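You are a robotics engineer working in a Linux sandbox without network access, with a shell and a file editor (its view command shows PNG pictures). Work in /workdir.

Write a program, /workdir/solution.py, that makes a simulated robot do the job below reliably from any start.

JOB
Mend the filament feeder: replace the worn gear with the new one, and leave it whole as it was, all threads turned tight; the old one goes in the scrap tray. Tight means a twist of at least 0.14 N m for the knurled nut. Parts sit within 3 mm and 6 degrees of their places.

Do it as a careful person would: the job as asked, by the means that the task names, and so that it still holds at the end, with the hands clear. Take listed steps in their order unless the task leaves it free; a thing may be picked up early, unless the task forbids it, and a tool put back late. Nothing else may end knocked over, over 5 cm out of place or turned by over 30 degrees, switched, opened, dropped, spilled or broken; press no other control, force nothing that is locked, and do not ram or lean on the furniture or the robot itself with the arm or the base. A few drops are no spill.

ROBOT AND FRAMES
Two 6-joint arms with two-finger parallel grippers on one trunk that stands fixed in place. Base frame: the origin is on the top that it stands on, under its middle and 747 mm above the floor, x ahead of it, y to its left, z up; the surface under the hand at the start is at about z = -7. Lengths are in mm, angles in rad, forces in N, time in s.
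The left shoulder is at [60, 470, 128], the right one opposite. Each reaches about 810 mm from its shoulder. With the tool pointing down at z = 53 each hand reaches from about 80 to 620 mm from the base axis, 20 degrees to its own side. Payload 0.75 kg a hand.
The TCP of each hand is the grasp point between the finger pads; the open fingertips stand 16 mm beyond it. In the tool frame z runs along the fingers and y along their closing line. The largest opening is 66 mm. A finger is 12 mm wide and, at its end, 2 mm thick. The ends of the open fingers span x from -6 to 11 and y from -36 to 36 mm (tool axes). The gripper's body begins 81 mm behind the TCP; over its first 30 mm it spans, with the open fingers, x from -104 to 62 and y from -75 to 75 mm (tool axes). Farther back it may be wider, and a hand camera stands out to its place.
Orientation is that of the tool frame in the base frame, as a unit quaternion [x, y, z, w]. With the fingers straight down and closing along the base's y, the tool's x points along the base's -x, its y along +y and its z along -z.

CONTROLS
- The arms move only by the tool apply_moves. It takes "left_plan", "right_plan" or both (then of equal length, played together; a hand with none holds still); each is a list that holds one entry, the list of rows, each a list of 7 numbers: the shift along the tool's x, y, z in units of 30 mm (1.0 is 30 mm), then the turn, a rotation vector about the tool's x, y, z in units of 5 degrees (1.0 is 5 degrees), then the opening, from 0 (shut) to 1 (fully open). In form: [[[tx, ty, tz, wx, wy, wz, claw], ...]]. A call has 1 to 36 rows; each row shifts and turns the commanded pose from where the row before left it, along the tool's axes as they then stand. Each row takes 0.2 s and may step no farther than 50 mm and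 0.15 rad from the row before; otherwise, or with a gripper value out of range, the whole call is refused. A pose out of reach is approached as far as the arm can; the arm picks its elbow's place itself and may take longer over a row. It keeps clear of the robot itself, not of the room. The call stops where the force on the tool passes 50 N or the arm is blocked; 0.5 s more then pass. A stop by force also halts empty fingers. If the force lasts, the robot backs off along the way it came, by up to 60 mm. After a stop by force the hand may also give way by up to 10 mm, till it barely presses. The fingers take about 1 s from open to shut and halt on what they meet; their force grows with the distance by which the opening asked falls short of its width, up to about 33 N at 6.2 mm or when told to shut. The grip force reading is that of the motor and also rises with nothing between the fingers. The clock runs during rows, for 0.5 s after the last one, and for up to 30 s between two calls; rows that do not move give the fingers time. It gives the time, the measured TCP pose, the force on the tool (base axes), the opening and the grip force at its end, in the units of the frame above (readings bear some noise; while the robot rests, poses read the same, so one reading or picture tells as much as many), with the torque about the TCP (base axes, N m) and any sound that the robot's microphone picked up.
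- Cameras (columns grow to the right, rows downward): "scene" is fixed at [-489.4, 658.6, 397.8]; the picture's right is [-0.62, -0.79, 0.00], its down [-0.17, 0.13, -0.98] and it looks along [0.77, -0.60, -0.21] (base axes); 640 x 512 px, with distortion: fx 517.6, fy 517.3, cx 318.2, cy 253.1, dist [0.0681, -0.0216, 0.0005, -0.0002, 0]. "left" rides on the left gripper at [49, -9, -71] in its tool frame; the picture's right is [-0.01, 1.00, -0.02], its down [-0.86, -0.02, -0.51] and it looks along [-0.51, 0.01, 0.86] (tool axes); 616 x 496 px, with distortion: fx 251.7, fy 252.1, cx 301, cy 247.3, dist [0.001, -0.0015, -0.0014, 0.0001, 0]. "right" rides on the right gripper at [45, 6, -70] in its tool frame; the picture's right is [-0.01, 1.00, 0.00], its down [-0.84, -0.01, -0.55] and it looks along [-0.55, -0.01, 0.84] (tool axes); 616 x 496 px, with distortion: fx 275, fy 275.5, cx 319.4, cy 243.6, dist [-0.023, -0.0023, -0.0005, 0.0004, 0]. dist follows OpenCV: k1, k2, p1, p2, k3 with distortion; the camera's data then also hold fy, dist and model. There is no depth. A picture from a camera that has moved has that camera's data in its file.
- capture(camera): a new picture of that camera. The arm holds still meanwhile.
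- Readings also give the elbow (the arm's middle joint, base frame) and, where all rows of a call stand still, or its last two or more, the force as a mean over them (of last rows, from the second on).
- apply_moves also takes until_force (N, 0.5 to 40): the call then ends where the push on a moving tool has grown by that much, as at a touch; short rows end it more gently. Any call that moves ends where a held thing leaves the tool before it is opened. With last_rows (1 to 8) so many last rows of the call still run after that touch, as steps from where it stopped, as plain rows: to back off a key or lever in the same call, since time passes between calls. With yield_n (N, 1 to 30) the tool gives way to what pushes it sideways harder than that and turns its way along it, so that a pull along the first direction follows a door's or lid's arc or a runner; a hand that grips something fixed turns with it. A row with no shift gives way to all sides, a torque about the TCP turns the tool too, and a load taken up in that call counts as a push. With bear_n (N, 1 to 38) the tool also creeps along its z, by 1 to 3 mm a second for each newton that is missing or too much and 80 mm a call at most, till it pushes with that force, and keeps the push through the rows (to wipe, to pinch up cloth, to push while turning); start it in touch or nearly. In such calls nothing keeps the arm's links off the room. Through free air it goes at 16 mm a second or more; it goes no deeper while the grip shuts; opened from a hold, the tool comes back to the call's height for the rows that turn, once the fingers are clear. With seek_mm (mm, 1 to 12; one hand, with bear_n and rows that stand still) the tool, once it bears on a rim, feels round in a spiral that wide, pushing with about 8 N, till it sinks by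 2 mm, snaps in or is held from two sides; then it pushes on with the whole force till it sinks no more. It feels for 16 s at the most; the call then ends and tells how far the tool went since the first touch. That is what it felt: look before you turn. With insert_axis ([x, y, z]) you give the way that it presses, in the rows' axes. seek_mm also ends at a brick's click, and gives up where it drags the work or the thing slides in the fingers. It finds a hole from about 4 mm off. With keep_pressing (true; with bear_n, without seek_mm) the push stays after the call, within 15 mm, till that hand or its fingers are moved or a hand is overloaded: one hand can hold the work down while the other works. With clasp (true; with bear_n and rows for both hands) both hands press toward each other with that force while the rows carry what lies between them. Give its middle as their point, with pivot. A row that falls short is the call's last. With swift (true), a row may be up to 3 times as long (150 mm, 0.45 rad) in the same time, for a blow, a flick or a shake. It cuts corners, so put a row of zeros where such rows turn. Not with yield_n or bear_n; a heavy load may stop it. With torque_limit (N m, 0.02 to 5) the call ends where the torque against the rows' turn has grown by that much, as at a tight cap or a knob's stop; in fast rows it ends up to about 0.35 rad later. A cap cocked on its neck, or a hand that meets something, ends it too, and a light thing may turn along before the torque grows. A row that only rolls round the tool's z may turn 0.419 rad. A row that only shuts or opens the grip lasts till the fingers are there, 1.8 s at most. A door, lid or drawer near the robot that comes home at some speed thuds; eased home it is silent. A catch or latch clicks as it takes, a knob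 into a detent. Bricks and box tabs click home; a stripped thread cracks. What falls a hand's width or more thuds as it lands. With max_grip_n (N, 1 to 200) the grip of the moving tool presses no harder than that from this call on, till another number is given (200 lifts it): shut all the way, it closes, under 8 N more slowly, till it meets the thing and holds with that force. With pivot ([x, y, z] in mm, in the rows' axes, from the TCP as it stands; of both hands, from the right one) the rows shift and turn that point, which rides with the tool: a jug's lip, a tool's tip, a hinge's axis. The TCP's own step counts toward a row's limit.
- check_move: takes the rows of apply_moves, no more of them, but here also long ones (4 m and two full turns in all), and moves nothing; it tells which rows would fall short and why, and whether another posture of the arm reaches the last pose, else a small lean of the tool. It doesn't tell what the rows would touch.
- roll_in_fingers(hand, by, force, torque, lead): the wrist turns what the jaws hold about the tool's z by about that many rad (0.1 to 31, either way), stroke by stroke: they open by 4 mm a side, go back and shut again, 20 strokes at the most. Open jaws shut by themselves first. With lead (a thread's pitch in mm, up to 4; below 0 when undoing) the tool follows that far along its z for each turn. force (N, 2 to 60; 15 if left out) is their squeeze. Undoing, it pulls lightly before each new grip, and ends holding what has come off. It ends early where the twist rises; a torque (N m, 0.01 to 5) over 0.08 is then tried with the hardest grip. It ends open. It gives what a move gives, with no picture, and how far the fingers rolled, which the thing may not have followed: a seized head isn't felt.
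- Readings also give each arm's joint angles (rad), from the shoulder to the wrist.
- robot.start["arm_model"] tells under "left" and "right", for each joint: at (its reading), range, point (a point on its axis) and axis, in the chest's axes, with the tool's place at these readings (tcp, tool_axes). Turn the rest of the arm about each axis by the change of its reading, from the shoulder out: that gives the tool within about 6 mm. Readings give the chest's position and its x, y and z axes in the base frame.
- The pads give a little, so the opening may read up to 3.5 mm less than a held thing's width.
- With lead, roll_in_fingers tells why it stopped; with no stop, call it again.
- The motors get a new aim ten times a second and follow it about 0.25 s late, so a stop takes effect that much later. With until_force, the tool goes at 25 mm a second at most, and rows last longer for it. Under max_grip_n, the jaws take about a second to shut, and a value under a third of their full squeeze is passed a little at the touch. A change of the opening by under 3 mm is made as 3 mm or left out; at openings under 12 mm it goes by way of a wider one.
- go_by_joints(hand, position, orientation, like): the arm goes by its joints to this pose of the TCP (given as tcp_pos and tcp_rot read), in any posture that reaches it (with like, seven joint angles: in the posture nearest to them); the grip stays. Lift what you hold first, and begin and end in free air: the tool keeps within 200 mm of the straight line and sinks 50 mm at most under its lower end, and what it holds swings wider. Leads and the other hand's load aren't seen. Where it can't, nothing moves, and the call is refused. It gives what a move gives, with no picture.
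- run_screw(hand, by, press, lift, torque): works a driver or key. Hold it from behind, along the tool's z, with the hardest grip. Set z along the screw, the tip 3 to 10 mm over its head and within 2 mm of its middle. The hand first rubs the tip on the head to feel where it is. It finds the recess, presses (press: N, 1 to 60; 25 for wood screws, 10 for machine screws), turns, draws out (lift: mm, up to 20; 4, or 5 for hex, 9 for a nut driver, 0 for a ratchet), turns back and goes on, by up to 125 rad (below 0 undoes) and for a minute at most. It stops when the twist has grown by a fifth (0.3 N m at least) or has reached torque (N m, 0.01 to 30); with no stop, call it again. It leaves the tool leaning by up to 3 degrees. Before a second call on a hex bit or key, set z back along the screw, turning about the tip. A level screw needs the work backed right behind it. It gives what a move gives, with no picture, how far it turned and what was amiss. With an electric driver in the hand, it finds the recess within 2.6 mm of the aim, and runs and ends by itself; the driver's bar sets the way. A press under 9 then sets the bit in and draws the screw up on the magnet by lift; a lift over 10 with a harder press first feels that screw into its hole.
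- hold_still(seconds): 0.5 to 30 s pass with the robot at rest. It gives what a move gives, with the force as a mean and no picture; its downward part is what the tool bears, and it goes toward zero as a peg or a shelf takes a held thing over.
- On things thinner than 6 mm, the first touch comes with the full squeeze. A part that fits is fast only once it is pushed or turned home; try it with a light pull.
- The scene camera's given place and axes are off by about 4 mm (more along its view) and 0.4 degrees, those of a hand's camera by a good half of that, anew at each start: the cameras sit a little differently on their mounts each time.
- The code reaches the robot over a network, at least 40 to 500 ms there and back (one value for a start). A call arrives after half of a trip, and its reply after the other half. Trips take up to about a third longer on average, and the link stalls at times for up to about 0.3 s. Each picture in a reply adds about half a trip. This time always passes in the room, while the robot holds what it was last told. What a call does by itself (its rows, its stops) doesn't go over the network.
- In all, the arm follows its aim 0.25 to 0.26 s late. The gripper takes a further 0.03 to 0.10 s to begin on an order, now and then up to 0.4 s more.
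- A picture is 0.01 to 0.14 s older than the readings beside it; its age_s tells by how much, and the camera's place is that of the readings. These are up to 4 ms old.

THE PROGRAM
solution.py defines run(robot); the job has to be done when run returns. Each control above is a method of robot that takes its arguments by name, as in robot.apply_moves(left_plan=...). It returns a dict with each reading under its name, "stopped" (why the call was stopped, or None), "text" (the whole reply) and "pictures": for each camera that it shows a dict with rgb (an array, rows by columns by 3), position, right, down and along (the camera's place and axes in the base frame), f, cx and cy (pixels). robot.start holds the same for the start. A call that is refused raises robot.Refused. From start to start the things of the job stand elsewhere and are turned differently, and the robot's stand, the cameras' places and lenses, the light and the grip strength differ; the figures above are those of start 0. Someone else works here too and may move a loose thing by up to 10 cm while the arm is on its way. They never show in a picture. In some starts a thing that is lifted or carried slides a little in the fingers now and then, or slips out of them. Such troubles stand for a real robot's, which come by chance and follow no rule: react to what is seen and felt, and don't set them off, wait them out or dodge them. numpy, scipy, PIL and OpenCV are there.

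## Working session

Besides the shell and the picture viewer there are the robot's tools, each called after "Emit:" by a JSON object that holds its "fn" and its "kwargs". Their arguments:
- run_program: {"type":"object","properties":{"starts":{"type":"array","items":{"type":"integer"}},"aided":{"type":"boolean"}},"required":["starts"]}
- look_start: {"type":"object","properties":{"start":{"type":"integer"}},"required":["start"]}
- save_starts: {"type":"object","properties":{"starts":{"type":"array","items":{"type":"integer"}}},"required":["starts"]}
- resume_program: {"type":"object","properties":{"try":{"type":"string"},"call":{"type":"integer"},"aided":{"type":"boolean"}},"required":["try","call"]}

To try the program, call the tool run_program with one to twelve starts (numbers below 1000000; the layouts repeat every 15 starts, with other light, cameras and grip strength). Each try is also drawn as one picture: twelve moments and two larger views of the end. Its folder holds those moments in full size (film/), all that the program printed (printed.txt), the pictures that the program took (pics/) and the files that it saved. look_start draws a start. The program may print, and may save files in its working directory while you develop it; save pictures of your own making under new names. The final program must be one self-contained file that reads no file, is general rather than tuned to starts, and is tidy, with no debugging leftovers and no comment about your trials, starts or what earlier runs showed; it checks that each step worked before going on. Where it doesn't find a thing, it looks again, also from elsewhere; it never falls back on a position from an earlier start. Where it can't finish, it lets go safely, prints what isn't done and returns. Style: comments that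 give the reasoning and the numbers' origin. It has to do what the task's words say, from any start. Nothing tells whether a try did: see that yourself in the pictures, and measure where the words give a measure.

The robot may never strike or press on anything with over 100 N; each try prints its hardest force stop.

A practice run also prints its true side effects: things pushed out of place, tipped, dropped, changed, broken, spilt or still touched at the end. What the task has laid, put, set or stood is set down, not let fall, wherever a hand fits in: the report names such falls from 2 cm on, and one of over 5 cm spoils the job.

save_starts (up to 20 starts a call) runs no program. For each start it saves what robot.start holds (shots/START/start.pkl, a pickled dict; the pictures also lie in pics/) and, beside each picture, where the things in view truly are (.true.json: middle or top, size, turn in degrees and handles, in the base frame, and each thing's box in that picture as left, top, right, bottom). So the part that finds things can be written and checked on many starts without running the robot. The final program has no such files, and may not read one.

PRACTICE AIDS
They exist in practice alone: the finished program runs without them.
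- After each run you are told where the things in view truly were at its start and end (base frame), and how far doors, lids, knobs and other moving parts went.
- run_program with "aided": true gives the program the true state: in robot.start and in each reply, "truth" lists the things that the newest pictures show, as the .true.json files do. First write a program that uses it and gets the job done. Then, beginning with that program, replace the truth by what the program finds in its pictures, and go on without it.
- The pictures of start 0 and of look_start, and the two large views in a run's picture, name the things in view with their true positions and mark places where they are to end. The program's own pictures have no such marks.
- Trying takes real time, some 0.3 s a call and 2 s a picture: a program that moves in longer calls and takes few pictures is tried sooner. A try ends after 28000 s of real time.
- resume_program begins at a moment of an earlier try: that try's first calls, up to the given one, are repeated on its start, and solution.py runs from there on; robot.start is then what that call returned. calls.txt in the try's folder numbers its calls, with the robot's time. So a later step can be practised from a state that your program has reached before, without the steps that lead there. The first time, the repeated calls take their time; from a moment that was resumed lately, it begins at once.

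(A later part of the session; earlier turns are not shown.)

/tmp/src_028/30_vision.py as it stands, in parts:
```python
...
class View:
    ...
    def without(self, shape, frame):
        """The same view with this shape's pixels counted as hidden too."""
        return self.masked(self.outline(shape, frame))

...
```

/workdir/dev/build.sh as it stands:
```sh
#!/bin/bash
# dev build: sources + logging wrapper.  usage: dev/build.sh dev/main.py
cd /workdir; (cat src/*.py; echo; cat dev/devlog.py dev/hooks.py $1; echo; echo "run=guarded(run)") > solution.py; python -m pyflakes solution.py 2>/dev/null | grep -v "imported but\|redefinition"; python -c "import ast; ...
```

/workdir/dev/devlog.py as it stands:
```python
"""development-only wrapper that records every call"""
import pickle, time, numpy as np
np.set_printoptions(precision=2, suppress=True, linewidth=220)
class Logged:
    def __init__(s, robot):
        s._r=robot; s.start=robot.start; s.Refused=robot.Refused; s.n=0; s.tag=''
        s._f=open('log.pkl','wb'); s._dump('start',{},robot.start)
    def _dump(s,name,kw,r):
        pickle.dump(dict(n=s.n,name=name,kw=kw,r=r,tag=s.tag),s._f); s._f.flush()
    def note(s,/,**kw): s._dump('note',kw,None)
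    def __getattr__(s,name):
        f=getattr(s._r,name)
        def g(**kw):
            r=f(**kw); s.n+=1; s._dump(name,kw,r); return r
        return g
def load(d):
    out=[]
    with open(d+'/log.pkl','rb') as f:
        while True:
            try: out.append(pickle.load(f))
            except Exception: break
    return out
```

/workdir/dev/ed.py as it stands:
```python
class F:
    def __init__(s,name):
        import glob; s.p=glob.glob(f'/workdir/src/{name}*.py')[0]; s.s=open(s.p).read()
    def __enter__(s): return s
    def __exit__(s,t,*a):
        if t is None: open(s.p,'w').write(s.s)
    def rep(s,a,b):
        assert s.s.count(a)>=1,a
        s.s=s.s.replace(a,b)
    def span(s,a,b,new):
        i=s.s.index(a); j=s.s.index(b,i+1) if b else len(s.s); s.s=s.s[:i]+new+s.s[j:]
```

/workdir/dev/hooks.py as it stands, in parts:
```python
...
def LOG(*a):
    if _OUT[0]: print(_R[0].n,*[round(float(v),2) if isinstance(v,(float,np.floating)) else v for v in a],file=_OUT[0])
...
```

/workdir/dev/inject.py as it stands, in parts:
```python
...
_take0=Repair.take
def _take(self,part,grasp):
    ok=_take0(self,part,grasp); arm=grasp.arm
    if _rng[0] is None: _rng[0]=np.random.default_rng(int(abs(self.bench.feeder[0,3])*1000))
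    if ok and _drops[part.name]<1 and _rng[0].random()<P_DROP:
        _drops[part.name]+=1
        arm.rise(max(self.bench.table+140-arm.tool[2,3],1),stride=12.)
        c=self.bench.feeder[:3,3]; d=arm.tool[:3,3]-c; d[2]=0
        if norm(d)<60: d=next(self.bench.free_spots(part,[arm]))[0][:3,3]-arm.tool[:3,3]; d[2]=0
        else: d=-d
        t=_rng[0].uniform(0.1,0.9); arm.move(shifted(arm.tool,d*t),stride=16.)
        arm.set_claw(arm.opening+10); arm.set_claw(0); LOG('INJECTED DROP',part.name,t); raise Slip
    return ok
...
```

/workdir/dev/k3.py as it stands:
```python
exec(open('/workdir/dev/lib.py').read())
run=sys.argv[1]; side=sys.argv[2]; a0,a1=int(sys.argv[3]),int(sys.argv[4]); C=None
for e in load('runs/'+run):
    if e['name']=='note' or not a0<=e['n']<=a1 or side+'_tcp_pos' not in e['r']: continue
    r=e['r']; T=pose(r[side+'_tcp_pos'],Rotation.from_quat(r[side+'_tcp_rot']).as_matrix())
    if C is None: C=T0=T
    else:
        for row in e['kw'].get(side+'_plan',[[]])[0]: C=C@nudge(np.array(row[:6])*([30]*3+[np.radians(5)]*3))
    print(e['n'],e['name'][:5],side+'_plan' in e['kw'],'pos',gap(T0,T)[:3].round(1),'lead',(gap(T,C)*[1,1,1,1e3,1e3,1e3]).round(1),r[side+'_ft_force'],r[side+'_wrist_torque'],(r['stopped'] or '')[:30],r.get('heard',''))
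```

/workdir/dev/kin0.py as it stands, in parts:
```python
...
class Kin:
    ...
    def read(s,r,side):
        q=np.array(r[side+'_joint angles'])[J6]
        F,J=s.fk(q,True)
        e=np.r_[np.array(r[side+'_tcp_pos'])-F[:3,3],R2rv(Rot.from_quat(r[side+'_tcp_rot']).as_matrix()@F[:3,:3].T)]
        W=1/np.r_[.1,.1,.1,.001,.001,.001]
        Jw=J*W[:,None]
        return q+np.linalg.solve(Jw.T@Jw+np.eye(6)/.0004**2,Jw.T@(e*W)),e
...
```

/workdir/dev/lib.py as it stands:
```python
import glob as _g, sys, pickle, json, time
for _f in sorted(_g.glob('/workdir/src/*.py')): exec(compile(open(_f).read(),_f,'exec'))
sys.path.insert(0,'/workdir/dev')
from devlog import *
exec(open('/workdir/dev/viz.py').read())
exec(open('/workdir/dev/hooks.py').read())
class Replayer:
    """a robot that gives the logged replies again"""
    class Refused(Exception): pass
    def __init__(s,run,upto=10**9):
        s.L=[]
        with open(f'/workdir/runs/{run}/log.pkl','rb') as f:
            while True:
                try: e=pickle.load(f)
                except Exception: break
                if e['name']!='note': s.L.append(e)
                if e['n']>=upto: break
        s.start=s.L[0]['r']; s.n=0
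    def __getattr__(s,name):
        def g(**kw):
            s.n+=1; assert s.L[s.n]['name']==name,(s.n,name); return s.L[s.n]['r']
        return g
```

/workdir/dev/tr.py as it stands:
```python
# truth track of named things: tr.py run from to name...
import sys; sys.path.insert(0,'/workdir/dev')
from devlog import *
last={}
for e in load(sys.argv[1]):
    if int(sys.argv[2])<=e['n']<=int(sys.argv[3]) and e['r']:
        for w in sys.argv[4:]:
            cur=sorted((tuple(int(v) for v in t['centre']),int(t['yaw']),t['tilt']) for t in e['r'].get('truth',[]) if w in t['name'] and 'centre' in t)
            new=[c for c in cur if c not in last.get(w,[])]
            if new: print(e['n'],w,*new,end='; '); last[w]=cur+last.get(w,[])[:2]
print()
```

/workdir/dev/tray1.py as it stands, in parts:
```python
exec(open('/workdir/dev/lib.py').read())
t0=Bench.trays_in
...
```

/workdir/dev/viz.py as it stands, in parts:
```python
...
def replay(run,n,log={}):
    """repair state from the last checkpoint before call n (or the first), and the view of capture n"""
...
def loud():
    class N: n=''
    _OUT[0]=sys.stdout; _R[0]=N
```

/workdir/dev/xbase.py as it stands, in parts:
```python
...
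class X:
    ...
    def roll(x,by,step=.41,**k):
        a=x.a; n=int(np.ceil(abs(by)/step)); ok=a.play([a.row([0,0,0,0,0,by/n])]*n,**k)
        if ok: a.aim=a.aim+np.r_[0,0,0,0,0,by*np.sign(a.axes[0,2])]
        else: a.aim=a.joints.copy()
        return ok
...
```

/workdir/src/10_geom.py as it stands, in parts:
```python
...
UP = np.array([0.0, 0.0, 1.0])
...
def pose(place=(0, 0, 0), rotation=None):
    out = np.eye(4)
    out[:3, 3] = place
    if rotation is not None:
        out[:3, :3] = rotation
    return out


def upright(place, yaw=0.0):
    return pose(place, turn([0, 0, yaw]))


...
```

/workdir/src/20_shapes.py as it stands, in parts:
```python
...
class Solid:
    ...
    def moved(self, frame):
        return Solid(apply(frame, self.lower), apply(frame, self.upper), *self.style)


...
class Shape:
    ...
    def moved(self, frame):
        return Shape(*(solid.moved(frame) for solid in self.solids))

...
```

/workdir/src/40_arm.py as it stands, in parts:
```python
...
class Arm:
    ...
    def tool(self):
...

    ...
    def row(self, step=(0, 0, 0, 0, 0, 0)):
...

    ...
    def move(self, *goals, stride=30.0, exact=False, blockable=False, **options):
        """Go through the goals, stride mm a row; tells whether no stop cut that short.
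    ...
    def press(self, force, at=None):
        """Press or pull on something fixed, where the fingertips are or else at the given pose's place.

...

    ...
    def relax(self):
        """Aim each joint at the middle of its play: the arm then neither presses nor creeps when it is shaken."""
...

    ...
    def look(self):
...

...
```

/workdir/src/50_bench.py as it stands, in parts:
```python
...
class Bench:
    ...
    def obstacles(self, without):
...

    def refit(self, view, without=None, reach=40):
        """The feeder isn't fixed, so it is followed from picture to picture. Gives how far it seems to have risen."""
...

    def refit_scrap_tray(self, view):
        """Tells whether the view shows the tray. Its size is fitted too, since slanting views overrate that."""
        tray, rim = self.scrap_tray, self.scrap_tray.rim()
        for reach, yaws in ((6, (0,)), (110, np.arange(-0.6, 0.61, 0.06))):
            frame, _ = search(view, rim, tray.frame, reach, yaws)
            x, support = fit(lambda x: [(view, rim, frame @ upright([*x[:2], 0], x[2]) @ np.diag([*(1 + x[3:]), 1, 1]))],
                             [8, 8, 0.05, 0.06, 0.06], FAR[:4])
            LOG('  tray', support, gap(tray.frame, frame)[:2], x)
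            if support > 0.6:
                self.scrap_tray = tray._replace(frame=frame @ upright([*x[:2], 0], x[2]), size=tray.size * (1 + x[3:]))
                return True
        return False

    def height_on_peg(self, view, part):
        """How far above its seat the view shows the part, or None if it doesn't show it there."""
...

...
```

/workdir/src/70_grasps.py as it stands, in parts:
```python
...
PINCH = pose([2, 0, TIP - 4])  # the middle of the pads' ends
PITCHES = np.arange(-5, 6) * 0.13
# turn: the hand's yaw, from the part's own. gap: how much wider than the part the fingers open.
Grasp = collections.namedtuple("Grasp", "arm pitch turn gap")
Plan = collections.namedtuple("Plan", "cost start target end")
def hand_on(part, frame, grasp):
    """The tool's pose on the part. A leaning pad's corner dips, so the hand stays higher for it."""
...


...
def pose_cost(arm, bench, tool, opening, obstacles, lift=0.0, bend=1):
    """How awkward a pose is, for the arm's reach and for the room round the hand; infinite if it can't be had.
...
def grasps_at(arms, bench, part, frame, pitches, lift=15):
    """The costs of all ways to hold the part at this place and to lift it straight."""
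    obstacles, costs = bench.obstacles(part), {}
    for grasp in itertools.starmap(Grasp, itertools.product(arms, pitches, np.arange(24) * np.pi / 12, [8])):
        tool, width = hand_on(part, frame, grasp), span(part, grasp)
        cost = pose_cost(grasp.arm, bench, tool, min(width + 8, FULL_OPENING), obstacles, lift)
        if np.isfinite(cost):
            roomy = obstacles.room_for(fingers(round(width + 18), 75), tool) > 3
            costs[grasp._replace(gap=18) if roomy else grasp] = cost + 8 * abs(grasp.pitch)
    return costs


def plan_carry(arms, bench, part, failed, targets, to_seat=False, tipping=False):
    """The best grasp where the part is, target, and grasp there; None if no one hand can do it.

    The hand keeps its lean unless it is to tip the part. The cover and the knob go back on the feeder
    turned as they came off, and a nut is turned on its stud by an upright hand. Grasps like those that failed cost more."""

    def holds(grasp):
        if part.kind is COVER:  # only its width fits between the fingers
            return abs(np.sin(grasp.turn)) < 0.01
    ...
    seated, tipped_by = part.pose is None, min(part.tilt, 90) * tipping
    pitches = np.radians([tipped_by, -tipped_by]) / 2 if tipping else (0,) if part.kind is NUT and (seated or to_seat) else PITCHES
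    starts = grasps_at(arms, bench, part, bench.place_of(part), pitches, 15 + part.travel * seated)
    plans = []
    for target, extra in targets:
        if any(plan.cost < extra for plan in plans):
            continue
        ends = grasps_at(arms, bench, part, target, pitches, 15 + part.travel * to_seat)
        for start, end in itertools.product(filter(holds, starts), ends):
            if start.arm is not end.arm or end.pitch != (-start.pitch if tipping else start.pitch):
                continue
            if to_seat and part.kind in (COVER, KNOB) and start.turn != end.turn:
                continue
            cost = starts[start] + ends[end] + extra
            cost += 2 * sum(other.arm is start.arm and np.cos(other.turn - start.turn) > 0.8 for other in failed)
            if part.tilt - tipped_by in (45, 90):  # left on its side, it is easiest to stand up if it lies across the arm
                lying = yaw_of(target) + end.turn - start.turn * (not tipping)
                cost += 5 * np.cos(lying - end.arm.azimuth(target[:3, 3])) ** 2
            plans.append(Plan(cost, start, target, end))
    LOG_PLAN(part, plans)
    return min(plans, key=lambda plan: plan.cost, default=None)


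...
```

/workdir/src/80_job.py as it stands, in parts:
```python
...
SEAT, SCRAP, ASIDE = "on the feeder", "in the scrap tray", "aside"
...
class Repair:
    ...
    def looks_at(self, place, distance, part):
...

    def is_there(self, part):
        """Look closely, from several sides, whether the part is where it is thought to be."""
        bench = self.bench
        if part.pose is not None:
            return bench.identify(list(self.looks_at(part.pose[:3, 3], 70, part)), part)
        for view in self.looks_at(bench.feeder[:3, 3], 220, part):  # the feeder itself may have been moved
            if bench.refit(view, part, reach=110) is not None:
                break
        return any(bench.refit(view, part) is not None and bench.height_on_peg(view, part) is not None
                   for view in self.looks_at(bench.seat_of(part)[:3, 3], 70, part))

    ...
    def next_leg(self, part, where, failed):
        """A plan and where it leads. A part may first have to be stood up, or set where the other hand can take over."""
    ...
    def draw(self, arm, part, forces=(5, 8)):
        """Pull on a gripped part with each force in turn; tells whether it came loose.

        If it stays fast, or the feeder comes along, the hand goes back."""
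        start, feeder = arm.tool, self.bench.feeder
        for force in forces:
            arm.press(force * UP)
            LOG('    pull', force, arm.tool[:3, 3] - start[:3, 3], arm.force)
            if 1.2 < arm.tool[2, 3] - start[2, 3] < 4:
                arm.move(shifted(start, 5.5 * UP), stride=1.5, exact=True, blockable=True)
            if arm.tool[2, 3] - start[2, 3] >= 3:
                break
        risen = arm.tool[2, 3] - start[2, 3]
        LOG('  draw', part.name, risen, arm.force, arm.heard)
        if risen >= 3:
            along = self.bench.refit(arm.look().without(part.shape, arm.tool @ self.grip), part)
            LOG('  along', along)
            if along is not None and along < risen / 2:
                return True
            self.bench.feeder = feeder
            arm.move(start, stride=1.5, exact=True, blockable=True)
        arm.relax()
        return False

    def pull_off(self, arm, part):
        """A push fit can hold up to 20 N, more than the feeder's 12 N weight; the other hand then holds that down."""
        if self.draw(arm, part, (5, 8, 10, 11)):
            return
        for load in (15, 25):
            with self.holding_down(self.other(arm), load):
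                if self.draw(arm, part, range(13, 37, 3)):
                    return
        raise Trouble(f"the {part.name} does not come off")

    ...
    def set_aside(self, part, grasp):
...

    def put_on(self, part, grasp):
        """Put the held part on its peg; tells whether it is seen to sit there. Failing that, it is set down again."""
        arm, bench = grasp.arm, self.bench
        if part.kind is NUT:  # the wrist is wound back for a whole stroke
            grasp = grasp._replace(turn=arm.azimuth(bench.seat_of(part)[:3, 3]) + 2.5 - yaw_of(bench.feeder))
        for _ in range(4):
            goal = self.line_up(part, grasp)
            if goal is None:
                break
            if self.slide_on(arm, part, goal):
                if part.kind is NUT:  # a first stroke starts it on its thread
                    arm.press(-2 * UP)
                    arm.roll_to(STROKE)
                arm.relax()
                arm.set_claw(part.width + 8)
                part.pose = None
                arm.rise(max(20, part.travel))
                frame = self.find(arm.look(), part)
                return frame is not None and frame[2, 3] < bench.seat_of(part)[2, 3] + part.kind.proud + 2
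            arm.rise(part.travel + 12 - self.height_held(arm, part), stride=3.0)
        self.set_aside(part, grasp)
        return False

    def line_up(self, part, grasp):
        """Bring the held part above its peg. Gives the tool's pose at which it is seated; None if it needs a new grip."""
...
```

```bash
cd /workdir && sed -n '/^290/,/^400/p' runs/034_start139/out.txt | head -5; grep -n -B12 -A12 "SLIP second nut" runs/034_start139/out.txt | tr -s ' ' | cut -c1-120; cat > dev/tip1.py <<'E'
exec(open('/workdir/dev/lib.py').read())
rp,a,v=replay('034_start139',731); b=rp.bench; p=b.nuts[1]; p.tilt=90
for spot in ([175,-45],[230,-80],[260,-150],[300,0],[330,60]):
    for arm in rp.arms:
        ob=b.obstacles(p); row=[]
        for h in np.arange(12)*np.pi/6:
            fr=upright([*spot,b.table],h)
            row.append(min(pose_cost(arm,b,hand_on(p,fr,Grasp(arm,s*np.pi/4,np.pi*(s<0),8)),30,ob,15) for s in (1,-1)))
        print(spot,arm.side,np.round(row))
E
python dev/tip1.py
```

```text
290     pull 8 [-0.17 -1.05  2.03] [ 0.3 -0.2 -3.1]
291   draw second nut 2.61 [ 0.1  0.  -4.3] pop
296   refit 0.69 [144.    99.89 -11.74] 79.93
296   on peg second nut 0.13 [-0.08 -0.18 -0.27]
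301     settle 5 [ 0.3  -0.31  0.35]
149-296 refit 0.69 [144. 99.89 -11.74] 79.93
150-296 on peg second nut 0.13 [-0.08 -0.18 -0.27]
151-301 settle 5 [ 0.3 -0.31 0.35]
152-302 grip False 4.1 [ 0.91 0. 19.48]
153-306 refit 0.69 [143.79 100.1 -11.97] 79.84
154-306 on peg second nut 0.17 [-0.01 -0.12 -1.11]
155-309 settle 3 [0.05 0.49 0.09]
156-310 grip False 4.1 [ 0.07 0. 19.73]
157-314 refit 0.68 [143.94 100.13 -12.04] 79.84
158-314 on peg second nut 0.19 [-0. -0.13 -1.18]
159-316 settle 2 [-0.03 -0.43 0.02]
160-317 grip False 4.1 [-0.18 0. 19.85]
161:318 SLIP second nut [136.83 64.11 90.37]
162-323 refit 0.74 [144.56 99.24 -10.25] 79.72
163-326 refit 0.72 [144.42 99.59 -11.31] 79.74
164-326 on peg second nut 0.24 [-0.11 0.15 -1.8 ]
165-329 refit 0.71 [144.85 99.27 -10.27] 79.64
166-329 on peg second nut 0.22 [ 0.02 -0.08 3.77]
167-332 refit 0.68 [144. 99.54 -10.5 ] 79.73
168-332 on peg second nut 0.11 [-0.05 0.1 0.43]
169-332 HUNT second nut [137.5 63.63 70.16]
170-335 guess second nut 0.31 [156.79 35.56 -8.5 ]
171-350 identify second nut 0 [156.79 35.56 -8.5 ] -0.0 []
172-354 guess second nut 0.49 [125.16 54.83 -8.5 ]
173-369 identify second nut 0 [125.16 54.83 -8.5 ] -0.0 []
[175, -45] left [ 3.  1. inf inf inf inf inf inf inf inf inf inf]
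[175, -45] right [ 1.  2. inf inf inf inf inf inf  4.  0.  0.  0.]
[230, -80] left [inf  1.  0.  0. inf  3.  4. inf inf inf inf inf]
[230, -80] right [ 2.  6.  7.  6.  1.  3.  4.  2. inf  0.  0.  1.]
[260, -150] left [inf inf  1.  0.  0.  0. inf inf inf inf inf inf]
[260, -150] right [ 4.  7.  5.  5.  1.  0.  0.  0. inf  0.  0.  2.]
[300, 0] left [inf  8.  1.  0. inf  0.  0.  1. inf inf inf inf]
[300, 0] right [inf inf inf inf inf  1.  0.  0. inf  0.  1.  8.]
[330, 60] left [inf 15.  4.  4. inf  1.  0.  0.  3. inf inf inf]
[330, 60] right [inf inf inf inf inf inf  0.  0. inf  0.  3. inf]
```

```bash
cd /workdir && grep -E "^(26[0-9]|27[0-9]|28[0-9]|29[0-6]) " runs/034_start139/out.txt | tr -s ' ' | cut -c1-120; python dev/k3.py 034_start139 left 284 296 | cut -c1-200; python dev/tr.py runs/034_start139 284 297 nut | cut -c1-200; grep -h "draw .* nut" runs/03[34]*/out.txt | awk '{print $5, $NF}' | sed 's/[-0-9.]*\]$//' | sort -n | awk '$1>0.5 || /pop/' | tr '\n' ';'
```

```text
264 refit 0.69 [143.74 100.1 -11.77] 79.69
264 on peg second nut 0.72 [ 0.1 -0.01 4.7 ]
265 settle 1 [-0.05 -0.17 0.3 ]
266 grip True 19.4 [ 0.06 0. 19.54]
268 pull 5 [ 0.01 -0.01 0.07] [ 0. 2.9 -5.7]
269 pull 8 [ 0.01 -0.01 0.07] [-0.8 2.6 -7. ]
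269 draw second nut 0.07 [-0.8 2.6 -7. ] pop
274 refit 0.69 [143.76 99.92 -11.79] 79.75
274 on peg second nut 0.72 [ 0.04 -0.08 5.34]
275 settle 1 [-0.3 -0.22 0.84]
276 grip True 19.4 [ 0.09 0. 18.99]
278 pull 5 [ 0.29 -0.3 0.44] [ 0.1 -0.3 -2. ]
279 pull 8 [ 0.39 -0.75 1.15] [ 0.5 0.7 -2.9]
279 draw second nut 1.15 [ 0.5 0.7 -2.9] pop
284 refit 0.69 [143.93 99.97 -11.9 ] 79.92
284 on peg second nut 0.71 [ 0.16 -0.06 5.31]
286 settle 2 [-0.34 -0.06 -0.45]
287 grip True 19.0 [-0. 0. 20.26]
289 pull 5 [0.06 0.09 0.36] [-0.1 2.9 -2.4]
290 pull 8 [-0.17 -1.05 2.03] [ 0.3 -0.2 -3.1]
291 draw second nut 2.61 [ 0.1 0. -4.3] pop
296 refit 0.69 [144. 99.89 -11.74] 79.93
296 on peg second nut 0.13 [-0.08 -0.18 -0.27]
285 apply True pos [0. 0. 0.] lead [0. 0. 0. 0. 0. 0.] [-0.7, 0.2, 0.8] [0.09, -0.01, -0.03]  
286 apply True pos [1.  1.4 0. ] lead [-1.  -1.   0.2 -6.5  1.3 -0.2] [-1.0, 2.7, -0.5] [0.04, 0.06, -0.01]  
287 apply True pos [ 0.5  1.2 -0.1] lead [-0.5 -0.8  0.3 -5.6  3.1 -0.2] [-0.2, 1.5, 2.1] [0.13, 0.08, 0.01]  
288 apply True pos [1.3 0.9 0. ] lead [-1.3 -0.5  0.2 -3.1  2.7  7.1] [0.1, 2.7, 0.9] [-0.16, -0.08, -0.03]  
289 apply True pos [1.4 0.9 0.4] lead [ -0.1  -3.9  10.  -31.8  -5.5  -1.7] [-0.1, 2.9, -2.4] [0.05, 0.02, 0.03]  
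290 apply True pos [ 1.1 -0.3  1.9] lead [  0.6  -3.3  11.3 -33.   -6.7  -1.9] [0.3, -0.2, -3.1] [0.0, -0.01, -0.03]  
291 apply True pos [0.5 0.7 2.5] lead [  0.7  -1.7   9.3 -22.1  -3.   -1.8] [0.1, 0.0, -4.3] [-0.11, -0.06, -0.01]  
292 apply True pos [0.4 0.7 2.5] lead [-0.9 -0.7  0.3 -6.5  3.5 -3.3] [1.3, -0.3, 1.3] [0.05, 0.06, -0.03]  
293 apply True pos [-0.2  0.5  2.6] lead [-0.3 -0.5  0.2 -5.6 -0.9 -4.9] [0.3, -1.5, 1.4] [0.19, -0.05, -0.06]  
294 apply True pos [-0.2  0.5  2.6] lead [-0.8 -0.8  0.  -5.5  0.7 -1. ] [0.0, 0.6, 0.2] [0.08, -0.04, -0.02]  
295 apply True pos [-0.8  0.1  2.4] lead [ -0.2  -0.4   0.2  -4.    0.8 -10.4] [0.3, -0.6, 1.7] [0.14, 0.05, 0.08]  
284 nut ((142, 65, 84), 50, 0) ((178, -47, -2), -142, 0); 287 nut ((142, 65, 84), 51, 1); 288 nut ((142, 65, 84), -1, 1); 290 nut ((142, 65, 86), 5, 1); 291 nut ((142, 66, 87), 5, 2); 293 nut ((68, -3
-0.05 pop;-0.02 pop;-0.02 pop;-0.01 pop;-0.01 pop;-0.01 pop;-0.01 pop;0.0 pop;0.0 pop;0.0 pop;0.01 pop;0.02 pop;0.02 pop;0.03 pop;0.04 pop;0.05 pop;0.06 pop;0.06 pop;0.06 pop;0.06 pop;0.07 pop;0.07 pop;0.07 pop;0.07 pop;0.07 pop;0.07 pop;0.08 pop;0.08 pop;0.08 pop;0.08 pop;0.08 pop;0.09 pop;0.1 pop;0.1 pop;0.1 pop;0.11 pop;0.12 pop;0.12 pop;0.12 pop;0.12 pop;0.13 pop;0.14 pop;0.14 pop;0.15 pop;0.15 pop;0.18 pop;0.19 pop;0.19 pop;0.21 pop;0.24 pop;0.25 pop;0.25 pop;0.31 pop;0.37 pop;0.42 pop;0.43 pop;0.46 pop;0.46 pop;0.49 pop;0.52 pop;0.55 pop;0.56 ;0.61 pop;0.71 pop;0.73 ;0.96 pop;1.15 pop;1.18 pop;1.73 pop;1.97 pop;2.16 ;2.6 ;2.61 pop;2.89 pop;3.1 ;3.13 pop;3.34 pop;3.6 pop;3.85 pop;3.88 pop;3.97 pop;4.06 pop;4.23 pop;4.29 ;4.3 pop;4.34 ;4.38 ;4.4 pop;4.44 pop;4.54 pop;4.58 ;4.67 pop;4.68 pop;4.71 pop;4.73 ;4.83 pop;5.02 ;5.04 pop;5.05 pop;5.09 pop;5.27 pop;5.3 pop;5.32 pop;5.38 pop;5.54 ;5.61 pop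;5.64 pop;5.99 pop;6.13 pop;6.87 pop;6.96 pop;6.99 pop;7.02 ;
```

```bash
cd /workdir && cat > /tmp/e.py <<'E'
exec(open('dev/ed.py').read())
with F('70') as f:
    f.rep("PITCHES = np.arange(-5, 6) * 0.13\n","PITCHES = np.arange(-5, 6) * 0.13\nTURNS = np.arange(24) * np.pi / 12\n")
    f.rep("itertools.product(arms, pitches, np.arange(24) * np.pi / 12, [8])","itertools.product(arms, pitches, TURNS, [8])")
    f.rep('''def plan_carry(''','''def facing(grasp, turn_on_part=None):
    """Which of the turns a part on its side points its top to. By default that is the way the hand leans."""
    turn_on_part = np.pi * (grasp.pitch < 0) if turn_on_part is None else turn_on_part
    return round((grasp.turn - turn_on_part) / TURNS[1]) % len(TURNS)


def plan_carry(''')
    f.span("def facing(","def plan_carry(",'''def standing_costs(arms, bench, part, frame):
    """What it would cost to stand the part up from its side here, for each of the turns that its top may point to."""
    costs = np.full(len(TURNS), 60.0)
    for grasp, cost in grasps_at(arms, bench, part, frame, (np.pi / 4, -np.pi / 4)).items():
        way = np.cos(TURNS - grasp.turn - np.pi * (grasp.pitch < 0)).argmax()
        costs[way] = min(costs[way], cost)
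    return np.max([np.roll(costs, by) for by in (-1, 0, 1)], 0)  # it may swivel a little when it is let go


''')
    f.rep("""        for start, end in itertools.product(filter(holds, starts), ends):""",
"""        afterwards = standing_costs(arms, bench, part, target) if part.tilt - tipped_by in (45, 90) else np.zeros(len(TURNS))
        for start, end in itertools.product(filter(holds, starts), ends):""")
    f.span("            if part.tilt - tipped_by in (45, 90):  # left","            plans.append(","""            cost += afterwards[np.cos(TURNS - end.turn + (np.pi * (start.pitch < 0) if tipping else start.turn)).argmax()]
""")
with F('80') as f:
    f.span("        for view in self.looks_at(bench.feeder[:3, 3], 220, part):","        return any(bench.refit(view, part)","""        self.follow_feeder(part)
""")
    f.rep("""        return any(bench.refit(view, part) is not None and bench.height_on_peg(view, part) is not None
""","""        return any(bench.refit_either_way(view, part) and bench.height_on_peg(view, part) is not None
""")
    f.rep('''    def is_there(self, part):''','''    def follow_feeder(self, part):
        """Find the feeder afresh from high up, since it may have been moved."""
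        for view in self.looks_at(self.bench.feeder[:3, 3], 220, part):
            if self.bench.refit_either_way(view, part, reach=110):
                return

    def is_there(self, part):''')
    f.rep("""        self.set_aside(part, grasp)
        return False
""","""        self.set_aside(part, grasp)
        self.follow_feeder(part)
        return False
""")
    f.span("        for force in forces:\n","    def pull_off(",'''        risen = 0.0
        for force in forces:
            for extra in range(5):  # the joints' friction may let a loose part rise by just a millimetre at a time
                arm.press((force + extra) * UP, start)
                gained, risen = arm.tool[2, 3] - start[2, 3] - risen, arm.tool[2, 3] - start[2, 3]
                LOG('    pull', force + extra, arm.tool[:3, 3] - start[:3, 3], arm.force)
                if gained < 0.4 or risen >= 3:
                    break
            if risen >= 3:
                break
        LOG('  draw', part.name, risen, arm.force, arm.heard)
        if risen >= 3:
            along = self.bench.refit(arm.look().without(part.shape, arm.tool @ self.grip), part)
            LOG('  along', along)
            if along is not None and along < risen / 2:
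                return True
            self.bench.feeder = feeder
        if risen > 1:
            arm.move(start, stride=1.5, exact=True, blockable=True)
        arm.relax()
        return False

''')
    f.rep("""        start, feeder = arm.tool, self.bench.feeder
        risen = 0.0
""","""        start, feeder, risen = arm.tool, self.bench.feeder, 0.0
""")
with F('50') as f:
    f.rep('''    def refit_scrap_tray(self, view):''','''    def refit_either_way(self, view, part, reach=40):
        """The same if it isn't known whether this part is still on it; tells whether the view shows the feeder."""
        return any(self.refit(view, without, reach) is not None for without in (None, part))

    def refit_scrap_tray(self, view):''')
E
python /tmp/e.py; sed -i 's/def _take(self,part,grasp):/def _take(self,part,grasp,sure):/; s/_take0(self,part,grasp)/_take0(self,part,grasp,sure)/' dev/inject.py; cat > dev/tip2.py <<'E'
exec(open('/workdir/dev/lib.py').read())
rp,a,v=replay('034_start139',731); b=rp.bench; p=b.nuts[1]; loud()
t=time.time(); print(p.tilt,p.pose[:3,3]); rp.next_leg(p,SEAT,[]); print(time.time()-t)
p.tilt=90; p.pose=upright([175,-45,b.table],2.9); t=time.time(); rp.next_leg(p,SEAT,[]); print(time.time()-t)
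E
python dev/tip2.py; dev/build.sh dev/inject.py
```

```text
180 [ 62.9  -36.7  -12.08]
   plan 36.86 left -0.79 180 270 [260.   195.    -9.58] t 1414.7
2.3055644035339355
   no plan
   plan 7.13 left 0.0 90 15 [175.   -45.    -9.58] t 1414.7
7.581498146057129
```

Emit:
{"fn": "run_program", "kwargs": {"starts": [139,150,151,152,153,155,157,158,160,162], "aided": true}}

```text
start 139: the program ran to its end; ended at 1421 s after 775 calls; force stops 0; side effects: none; picture: runs/035_start139/film.png
truly, at the start (base frame, mm): feeder body middle [151.0, 99.0, 38.0], turned 81.0 degrees; idler bearing middle [148.0, 82.0, 49.0], turned 81.0 degrees; new gear middle [95.0, -96.0, 5.0], turned -50.0 degrees; feeder cover middle [151.0, 99.0, 69.0], turned 81.0 degrees; knurled nut middle [145.0, 63.0, 79.0], turned 81.0 degrees; knurled nut middle [156.0, 135.0, 79.0], turned -17.0 degrees; feed knob middle [151.0, 101.0, 82.0], turned 81.0 degrees; worn gear middle [151.0, 101.0, 53.0], turned 81.0 degrees; scrap tray top [35.0, 276.0, -4.0], turned 98.0 degrees; clicker case middle [169.0, 601.0, 3.0], turned 176.0 degrees; scrap tray middle [35.0, 276.0, 1.0], turned 98.0 degrees
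truly, at the end (base frame, mm): feeder body middle [145.0, 100.0, 38.0], turned 78.0 degrees; idler bearing middle [141.0, 83.0, 49.0], turned 78.0 degrees; new gear middle [146.0, 102.0, 53.0], turned -62.0 degrees; feeder cover middle [145.0, 100.0, 69.0], turned 78.0 degrees; knurled nut middle [137.0, 65.0, 79.0], turned -127.0 degrees; knurled nut middle [153.0, 136.0, 79.0], turned -164.0 degrees; feed knob middle [145.0, 102.0, 82.0], turned -179.0 degrees; worn gear middle [34.0, 271.0, 5.0], turned 82.0 degrees; scrap tray top [35.0, 274.0, -4.0], turned 98.0 degrees; clicker case middle [169.0, 601.0, 3.0], turned 176.0 degrees; scrap tray middle [35.0, 274.0, 1.0], turned 98.0 degrees

start 150: the program ran to its end; ended at 1715 s after 710 calls; force stops 0; side effects: ex tray was pushed out of place; picture: runs/035_start150/film.png
truly, at the start (base frame, mm): feeder body middle [145.0, -91.0, 40.0], turned -42.0 degrees; idler bearing middle [131.0, -79.0, 52.0], turned -42.0 degrees; new gear middle [249.0, 65.0, 6.0], turned 90.0 degrees; feeder cover middle [145.0, -91.0, 71.0], turned -42.0 degrees; knurled nut middle [117.0, -66.0, 82.0], turned 49.0 degrees; knurled nut middle [173.0, -117.0, 83.0], turned 80.0 degrees; feed knob middle [146.0, -93.0, 85.0], turned -42.0 degrees; worn gear middle [146.0, -93.0, 56.0], turned -42.0 degrees; scrap tray top [232.0, -267.0, -3.0], turned -109.0 degrees; toy crab middle [264.0, -610.0, 4.0], turned -18.0 degrees; scrap tray middle [232.0, -267.0, 3.0], turned -109.0 degrees; leaflet middle [517.0, -178.0, 125.0], turned -84.0 degrees
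truly, at the end (base frame, mm): feeder body middle [144.0, -92.0, 40.0], turned -43.0 degrees; idler bearing middle [131.0, -79.0, 52.0], turned -43.0 degrees; new gear middle [146.0, -93.0, 56.0], turned 137.0 degrees; feeder cover middle [128.0, -162.0, 25.0], turned -118.0 degrees; knurled nut middle [219.0, -121.0, -1.0], turned -147.0 degrees; knurled nut middle [140.0, 62.0, -1.0], turned 25.0 degrees; feed knob middle [222.0, -160.0, -1.0], turned -81.0 degrees; worn gear middle [203.0, -277.0, 7.0], turned -105.0 degrees; scrap tray top [194.0, -286.0, -3.0], turned -89.0 degrees; scrap tray middle [194.0, -286.0, 3.0], turned -89.0 degrees; toy crab middle [264.0, -610.0, 4.0], turned -18.0 degrees; parts tray middle [214.0, 210.0, -2.0], turned -75.0 degrees; clicker case middle [155.0, -606.0, 3.0], turned 39.0 degrees; leaflet middle [316.0, -65.0, 125.0], turned -79.0 degrees
Stopped: the cover is nowhere to be seen. Not done: put the cover back; screw the first nut on tight; screw the second nut on tight; press the knob back on; check the work.

start 151: the program ran to its end; ended at 1754 s after 903 calls; force stops 0; side effects: none; picture: runs/035_start151/film.png
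truly, at the start (base frame, mm): feeder body middle [138.0, 52.0, 40.0], turned 109.0 degrees; idler bearing middle [144.0, 34.0, 51.0], turned 109.0 degrees; new gear middle [249.0, -97.0, 6.0], turned -110.0 degrees; feeder cover middle [138.0, 52.0, 71.0], turned 109.0 degrees; knurled nut middle [150.0, 16.0, 82.0], turned 109.0 degrees; knurled nut middle [126.0, 88.0, 82.0], turned -62.0 degrees; feed knob middle [137.0, 54.0, 85.0], turned 109.0 degrees; worn gear middle [137.0, 54.0, 55.0], turned 109.0 degrees; scrap tray top [22.0, 236.0, -4.0], turned 122.0 degrees; parts tray middle [242.0, -154.0, -3.0], turned 144.0 degrees; scrap tray middle [22.0, 236.0, 2.0], turned 122.0 degrees
truly, at the end (base frame, mm): feeder body middle [137.0, 56.0, 40.0], turned 108.0 degrees; idler bearing middle [143.0, 38.0, 51.0], turned 108.0 degrees; new gear middle [136.0, 57.0, 55.0], turned -91.0 degrees; feeder cover middle [138.0, 57.0, 71.0], turned 108.0 degrees; knurled nut middle [149.0, 20.0, 82.0], turned -19.0 degrees; knurled nut middle [126.0, 92.0, 82.0], turned -160.0 degrees; feed knob middle [137.0, 58.0, 85.0], turned 109.0 degrees; worn gear middle [23.0, 236.0, 6.0], turned -153.0 degrees; scrap tray top [22.0, 235.0, -4.0], turned 122.0 degrees; parts tray middle [242.0, -154.0, -3.0], turned 144.0 degrees; scrap tray middle [22.0, 235.0, 2.0], turned 122.0 degrees

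start 152: the program ran to its end; ended at 1568 s after 829 calls; force stops 0; side effects: none; picture: runs/035_start152/film.png
truly, at the start (base frame, mm): feeder body middle [309.0, -21.0, 39.0], turned -59.0 degrees; idler bearing middle [300.0, -5.0, 50.0], turned -59.0 degrees; new gear middle [195.0, 129.0, 5.0], turned 31.0 degrees; feeder cover middle [309.0, -21.0, 70.0], turned -59.0 degrees; knurled nut middle [290.0, 11.0, 81.0], turned 74.0 degrees; knurled nut middle [329.0, -53.0, 80.0], turned -59.0 degrees; feed knob middle [310.0, -22.0, 84.0], turned -59.0 degrees; scrap tray top [165.0, -194.0, -5.0], turned -61.0 degrees; parts tray middle [235.0, 178.0, -4.0], turned -68.0 degrees; leaflet middle [534.0, 76.0, 124.0], turned -87.0 degrees; scrap tray middle [165.0, -194.0, 1.0], turned -61.0 degrees; toy crab middle [372.0, -492.0, 3.0], turned 38.0 degrees; clicker case middle [231.0, -470.0, 1.0], turned -3.0 degrees
truly, at the end (base frame, mm): feeder body middle [308.0, -19.0, 39.0], turned -68.0 degrees; idler bearing middle [301.0, -2.0, 50.0], turned -68.0 degrees; new gear middle [309.0, -21.0, 54.0], turned 8.0 degrees; feeder cover middle [308.0, -20.0, 70.0], turned -68.0 degrees; knurled nut middle [293.0, 15.0, 80.0], turned 24.0 degrees; knurled nut middle [322.0, -54.0, 80.0], turned -12.0 degrees; feed knob middle [308.0, -21.0, 84.0], turned -117.0 degrees; worn gear middle [166.0, -194.0, 6.0], turned 29.0 degrees; scrap tray top [165.0, -194.0, -5.0], turned -61.0 degrees; clicker case middle [231.0, -470.0, 1.0], turned -3.0 degrees; toy crab middle [372.0, -492.0, 3.0], turned 38.0 degrees; parts tray middle [235.0, 178.0, -4.0], turned -68.0 degrees; scrap tray middle [165.0, -194.0, 1.0], turned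 -61.0 degrees

start 153: the program ran to its end; ended at 1914 s after 875 calls; force stops 0; side effects: none; picture: runs/035_start153/film.png
truly, at the start (base frame, mm): feeder body middle [169.0, 3.0, 42.0], turned -19.0 degrees; idler bearing middle [152.0, 9.0, 54.0], turned -19.0 degrees; new gear middle [200.0, 222.0, 8.0], turned -145.0 degrees; feeder cover middle [169.0, 3.0, 74.0], turned -19.0 degrees; knurled nut middle [133.0, 15.0, 84.0], turned -19.0 degrees; knurled nut middle [205.0, -9.0, 85.0], turned 153.0 degrees; feed knob middle [171.0, 3.0, 88.0], turned -19.0 degrees; worn gear middle [171.0, 3.0, 58.0], turned -19.0 degrees; scrap tray top [219.0, -164.0, -1.0], turned -101.0 degrees; parts tray middle [259.0, 258.0, -1.0], turned -89.0 degrees; leaflet middle [523.0, 63.0, 127.0], turned -75.0 degrees; scrap tray middle [219.0, -164.0, 5.0], turned -101.0 degrees
truly, at the end (base frame, mm): feeder body middle [171.0, 10.0, 42.0], turned -15.0 degrees; idler bearing middle [154.0, 15.0, 54.0], turned -15.0 degrees; new gear middle [173.0, 10.0, 58.0], turned -129.0 degrees; feeder cover middle [171.0, 10.0, 74.0], turned -15.0 degrees; knurled nut middle [135.0, 20.0, 84.0], turned 95.0 degrees; knurled nut middle [208.0, 1.0, 84.0], turned 7.0 degrees; feed knob middle [173.0, 10.0, 88.0], turned -16.0 degrees; worn gear middle [222.0, -164.0, 9.0], turned 79.0 degrees; scrap tray top [220.0, -164.0, -1.0], turned -101.0 degrees; clicker case middle [292.0, -438.0, 5.0], turned -29.0 degrees; toy crab middle [425.0, -395.0, 6.0], turned 42.0 degrees; parts tray middle [259.0, 258.0, -1.0], turned -89.0 degrees; scrap tray middle [220.0, -164.0, 5.0], turned -101.0 degrees

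start 155: the program ran to its end; ended at 1282 s after 665 calls; force stops 0; side effects: none; picture: runs/035_start155/film.png
truly, at the start (base frame, mm): feeder body middle [124.0, -91.0, 46.0], turned 64.0 degrees; idler bearing middle [116.0, -107.0, 58.0], turned 64.0 degrees; feeder cover middle [124.0, -91.0, 77.0], turned 64.0 degrees; knurled nut middle [107.0, -124.0, 88.0], turned 173.0 degrees; knurled nut middle [140.0, -57.0, 87.0], turned 64.0 degrees; feed knob middle [125.0, -89.0, 91.0], turned 64.0 degrees; worn gear middle [125.0, -89.0, 61.0], turned 64.0 degrees; scrap tray top [231.0, 27.0, 3.0], turned 49.0 degrees; toy crab middle [326.0, 383.0, 11.0], turned 172.0 degrees; clicker case middle [417.0, 273.0, 9.0], turned 109.0 degrees
truly, at the end (base frame, mm): feeder body middle [127.0, -101.0, 46.0], turned 64.0 degrees; idler bearing middle [119.0, -117.0, 58.0], turned 64.0 degrees; new gear middle [127.0, -99.0, 61.0], turned 110.0 degrees; feeder cover middle [127.0, -101.0, 77.0], turned 64.0 degrees; knurled nut middle [111.0, -134.0, 87.0], turned 177.0 degrees; knurled nut middle [143.0, -67.0, 87.0], turned -45.0 degrees; feed knob middle [127.0, -99.0, 91.0], turned 141.0 degrees; worn gear middle [233.0, 28.0, 12.0], turned 50.0 degrees; scrap tray top [231.0, 27.0, 3.0], turned 49.0 degrees; toy crab middle [326.0, 383.0, 11.0], turned 172.0 degrees; clicker case middle [417.0, 273.0, 9.0], turned 109.0 degrees

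start 157: the program ran to its end; ended at 1406 s after 761 calls; force stops 0; side effects: none; picture: runs/035_start157/film.png
truly, at the start (base frame, mm): feeder body middle [196.0, 55.0, 43.0], turned -171.0 degrees; idler bearing middle [215.0, 58.0, 54.0], turned -171.0 degrees; new gear middle [268.0, -82.0, 9.0], turned -74.0 degrees; feeder cover middle [196.0, 55.0, 74.0], turned -171.0 degrees; knurled nut middle [234.0, 61.0, 85.0], turned -171.0 degrees; knurled nut middle [159.0, 49.0, 85.0], turned 93.0 degrees; feed knob middle [194.0, 55.0, 88.0], turned -171.0 degrees; worn gear middle [194.0, 55.0, 58.0], turned -171.0 degrees; parts tray middle [256.0, -156.0, 0.0], turned 125.0 degrees
truly, at the end (base frame, mm): feeder body middle [197.0, 65.0, 43.0], turned -171.0 degrees; idler bearing middle [215.0, 67.0, 54.0], turned -171.0 degrees; new gear middle [195.0, 64.0, 58.0], turned -127.0 degrees; feeder cover middle [196.0, 65.0, 74.0], turned -171.0 degrees; knurled nut middle [234.0, 70.0, 85.0], turned -149.0 degrees; knurled nut middle [159.0, 59.0, 85.0], turned 38.0 degrees; feed knob middle [195.0, 64.0, 88.0], turned -156.0 degrees; worn gear middle [34.0, 172.0, 8.0], turned 121.0 degrees; scrap tray top [34.0, 174.0, -2.0], turned 137.0 degrees; parts tray middle [256.0, -156.0, 0.0], turned 125.0 degrees

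start 158: the program ran to its end; ended at 2084 s after 944 calls; force stops 0; side effects: none; picture: runs/035_start158/film.png
truly, at the start (base frame, mm): feeder body middle [134.0, -70.0, 38.0], turned 10.0 degrees; idler bearing middle [117.0, -73.0, 49.0], turned 10.0 degrees; new gear middle [-3.0, -173.0, 5.0], turned -91.0 degrees; feeder cover middle [134.0, -70.0, 68.0], turned 10.0 degrees; knurled nut middle [98.0, -76.0, 78.0], turned 10.0 degrees; feed knob middle [136.0, -70.0, 81.0], turned 10.0 degrees; worn gear middle [136.0, -70.0, 53.0], turned 10.0 degrees; scrap tray top [252.0, 13.0, -5.0], turned 28.0 degrees; scrap tray middle [252.0, 13.0, 0.0], turned 28.0 degrees; parts tray middle [-48.0, -179.0, -4.0], turned 61.0 degrees; clicker case middle [485.0, 311.0, 2.0], turned 128.0 degrees
truly, at the end (base frame, mm): feeder body middle [126.0, -80.0, 38.0], turned 5.0 degrees; idler bearing middle [109.0, -82.0, 49.0], turned 5.0 degrees; new gear middle [128.0, -79.0, 53.0], turned -82.0 degrees; feeder cover middle [126.0, -80.0, 68.0], turned 6.0 degrees; knurled nut middle [90.0, -83.0, 78.0], turned 132.0 degrees; feed knob middle [128.0, -80.0, 81.0], turned 15.0 degrees; worn gear middle [253.0, 12.0, 4.0], turned 4.0 degrees; scrap tray top [252.0, 13.0, -5.0], turned 28.0 degrees; toy crab middle [390.0, 381.0, 3.0], turned 80.0 degrees; clicker case middle [485.0, 311.0, 2.0], turned 128.0 degrees

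start 160: the program ran to its end; ended at 1413 s after 716 calls; force stops 0; side effects: none; picture: runs/035_start160/film.png
truly, at the start (base frame, mm): feeder body middle [120.0, -50.0, 42.0], turned -81.0 degrees; idler bearing middle [117.0, -32.0, 54.0], turned -81.0 degrees; new gear middle [263.0, 63.0, 8.0], turned 166.0 degrees; feeder cover middle [120.0, -50.0, 74.0], turned -81.0 degrees; knurled nut middle [114.0, -12.0, 84.0], turned 130.0 degrees; knurled nut middle [126.0, -87.0, 84.0], turned -81.0 degrees; feed knob middle [121.0, -52.0, 87.0], turned -81.0 degrees; worn gear middle [121.0, -52.0, 58.0], turned -81.0 degrees; scrap tray top [194.0, -273.0, -2.0], turned -124.0 degrees; leaflet middle [531.0, 26.0, 127.0], turned -89.0 degrees; parts tray middle [296.0, 121.0, -1.0], turned -78.0 degrees; scrap tray middle [194.0, -273.0, 4.0], turned -124.0 degrees; toy crab middle [391.0, -561.0, 6.0], turned 48.0 degrees; clicker case middle [204.0, -576.0, 5.0], turned 39.0 degrees
truly, at the end (base frame, mm): feeder body middle [119.0, -47.0, 42.0], turned -82.0 degrees; idler bearing middle [117.0, -29.0, 54.0], turned -82.0 degrees; new gear middle [120.0, -49.0, 58.0], turned 143.0 degrees; feeder cover middle [119.0, -47.0, 73.0], turned -82.0 degrees; knurled nut middle [114.0, -10.0, 84.0], turned 124.0 degrees; knurled nut middle [124.0, -84.0, 84.0], turned -164.0 degrees; feed knob middle [119.0, -49.0, 87.0], turned 41.0 degrees; worn gear middle [194.0, -273.0, 8.0], turned -125.0 degrees; scrap tray top [194.0, -273.0, -2.0], turned -124.0 degrees; scrap tray middle [194.0, -273.0, 4.0], turned -124.0 degrees; toy crab middle [391.0, -561.0, 6.0], turned 48.0 degrees; clicker case middle [204.0, -576.0,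 5.0], turned 39.0 degrees; parts tray middle [296.0, 121.0, -1.0], turned -78.0 degrees

start 162: the program ran to its end; ended at 1596 s after 861 calls; force stops 0; side effects: none; picture: runs/035_start162/film.png
truly, at the start (base frame, mm): feeder body middle [321.0, -99.0, 44.0], turned -107.0 degrees; idler bearing middle [326.0, -83.0, 54.0], turned -107.0 degrees; new gear middle [260.0, 85.0, 12.0], turned -135.0 degrees; feeder cover middle [321.0, -99.0, 73.0], turned -107.0 degrees; knurled nut middle [331.0, -66.0, 84.0], turned 114.0 degrees; knurled nut middle [311.0, -133.0, 83.0], turned -111.0 degrees; feed knob middle [320.0, -101.0, 86.0], turned -107.0 degrees; worn gear middle [320.0, -101.0, 58.0], turned -107.0 degrees; scrap tray top [194.0, -228.0, 2.0], turned -85.0 degrees; parts tray middle [283.0, 127.0, 4.0], turned -78.0 degrees; leaflet middle [581.0, -192.0, 131.0], turned -91.0 degrees; toy crab middle [338.0, -551.0, 10.0], turned 6.0 degrees; scrap tray middle [194.0, -228.0, 8.0], turned -85.0 degrees; clicker case middle [201.0, -587.0, 9.0], turned 15.0 degrees
truly, at the end (base frame, mm): feeder body middle [315.0, -100.0, 44.0], turned -116.0 degrees; idler bearing middle [323.0, -85.0, 54.0], turned -116.0 degrees; new gear middle [314.0, -102.0, 58.0], turned -116.0 degrees; feeder cover middle [315.0, -99.0, 73.0], turned -116.0 degrees; knurled nut middle [331.0, -68.0, 83.0], turned 145.0 degrees; knurled nut middle [300.0, -132.0, 83.0], turned -66.0 degrees; feed knob middle [314.0, -102.0, 86.0], turned -3.0 degrees; worn gear middle [194.0, -228.0, 12.0], turned -115.0 degrees; scrap tray top [194.0, -228.0, 2.0], turned -85.0 degrees; toy crab middle [338.0, -551.0, 10.0], turned 6.0 degrees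; scrap tray middle [194.0, -228.0, 8.0], turned -85.0 degrees; clicker case middle [201.0, -587.0, 9.0], turned 15.0 degrees; parts tray middle [283.0, 127.0, 4.0], turned -78.0 degrees; leaflet middle [581.0, -192.0, 131.0], turned -91.0 degrees
```

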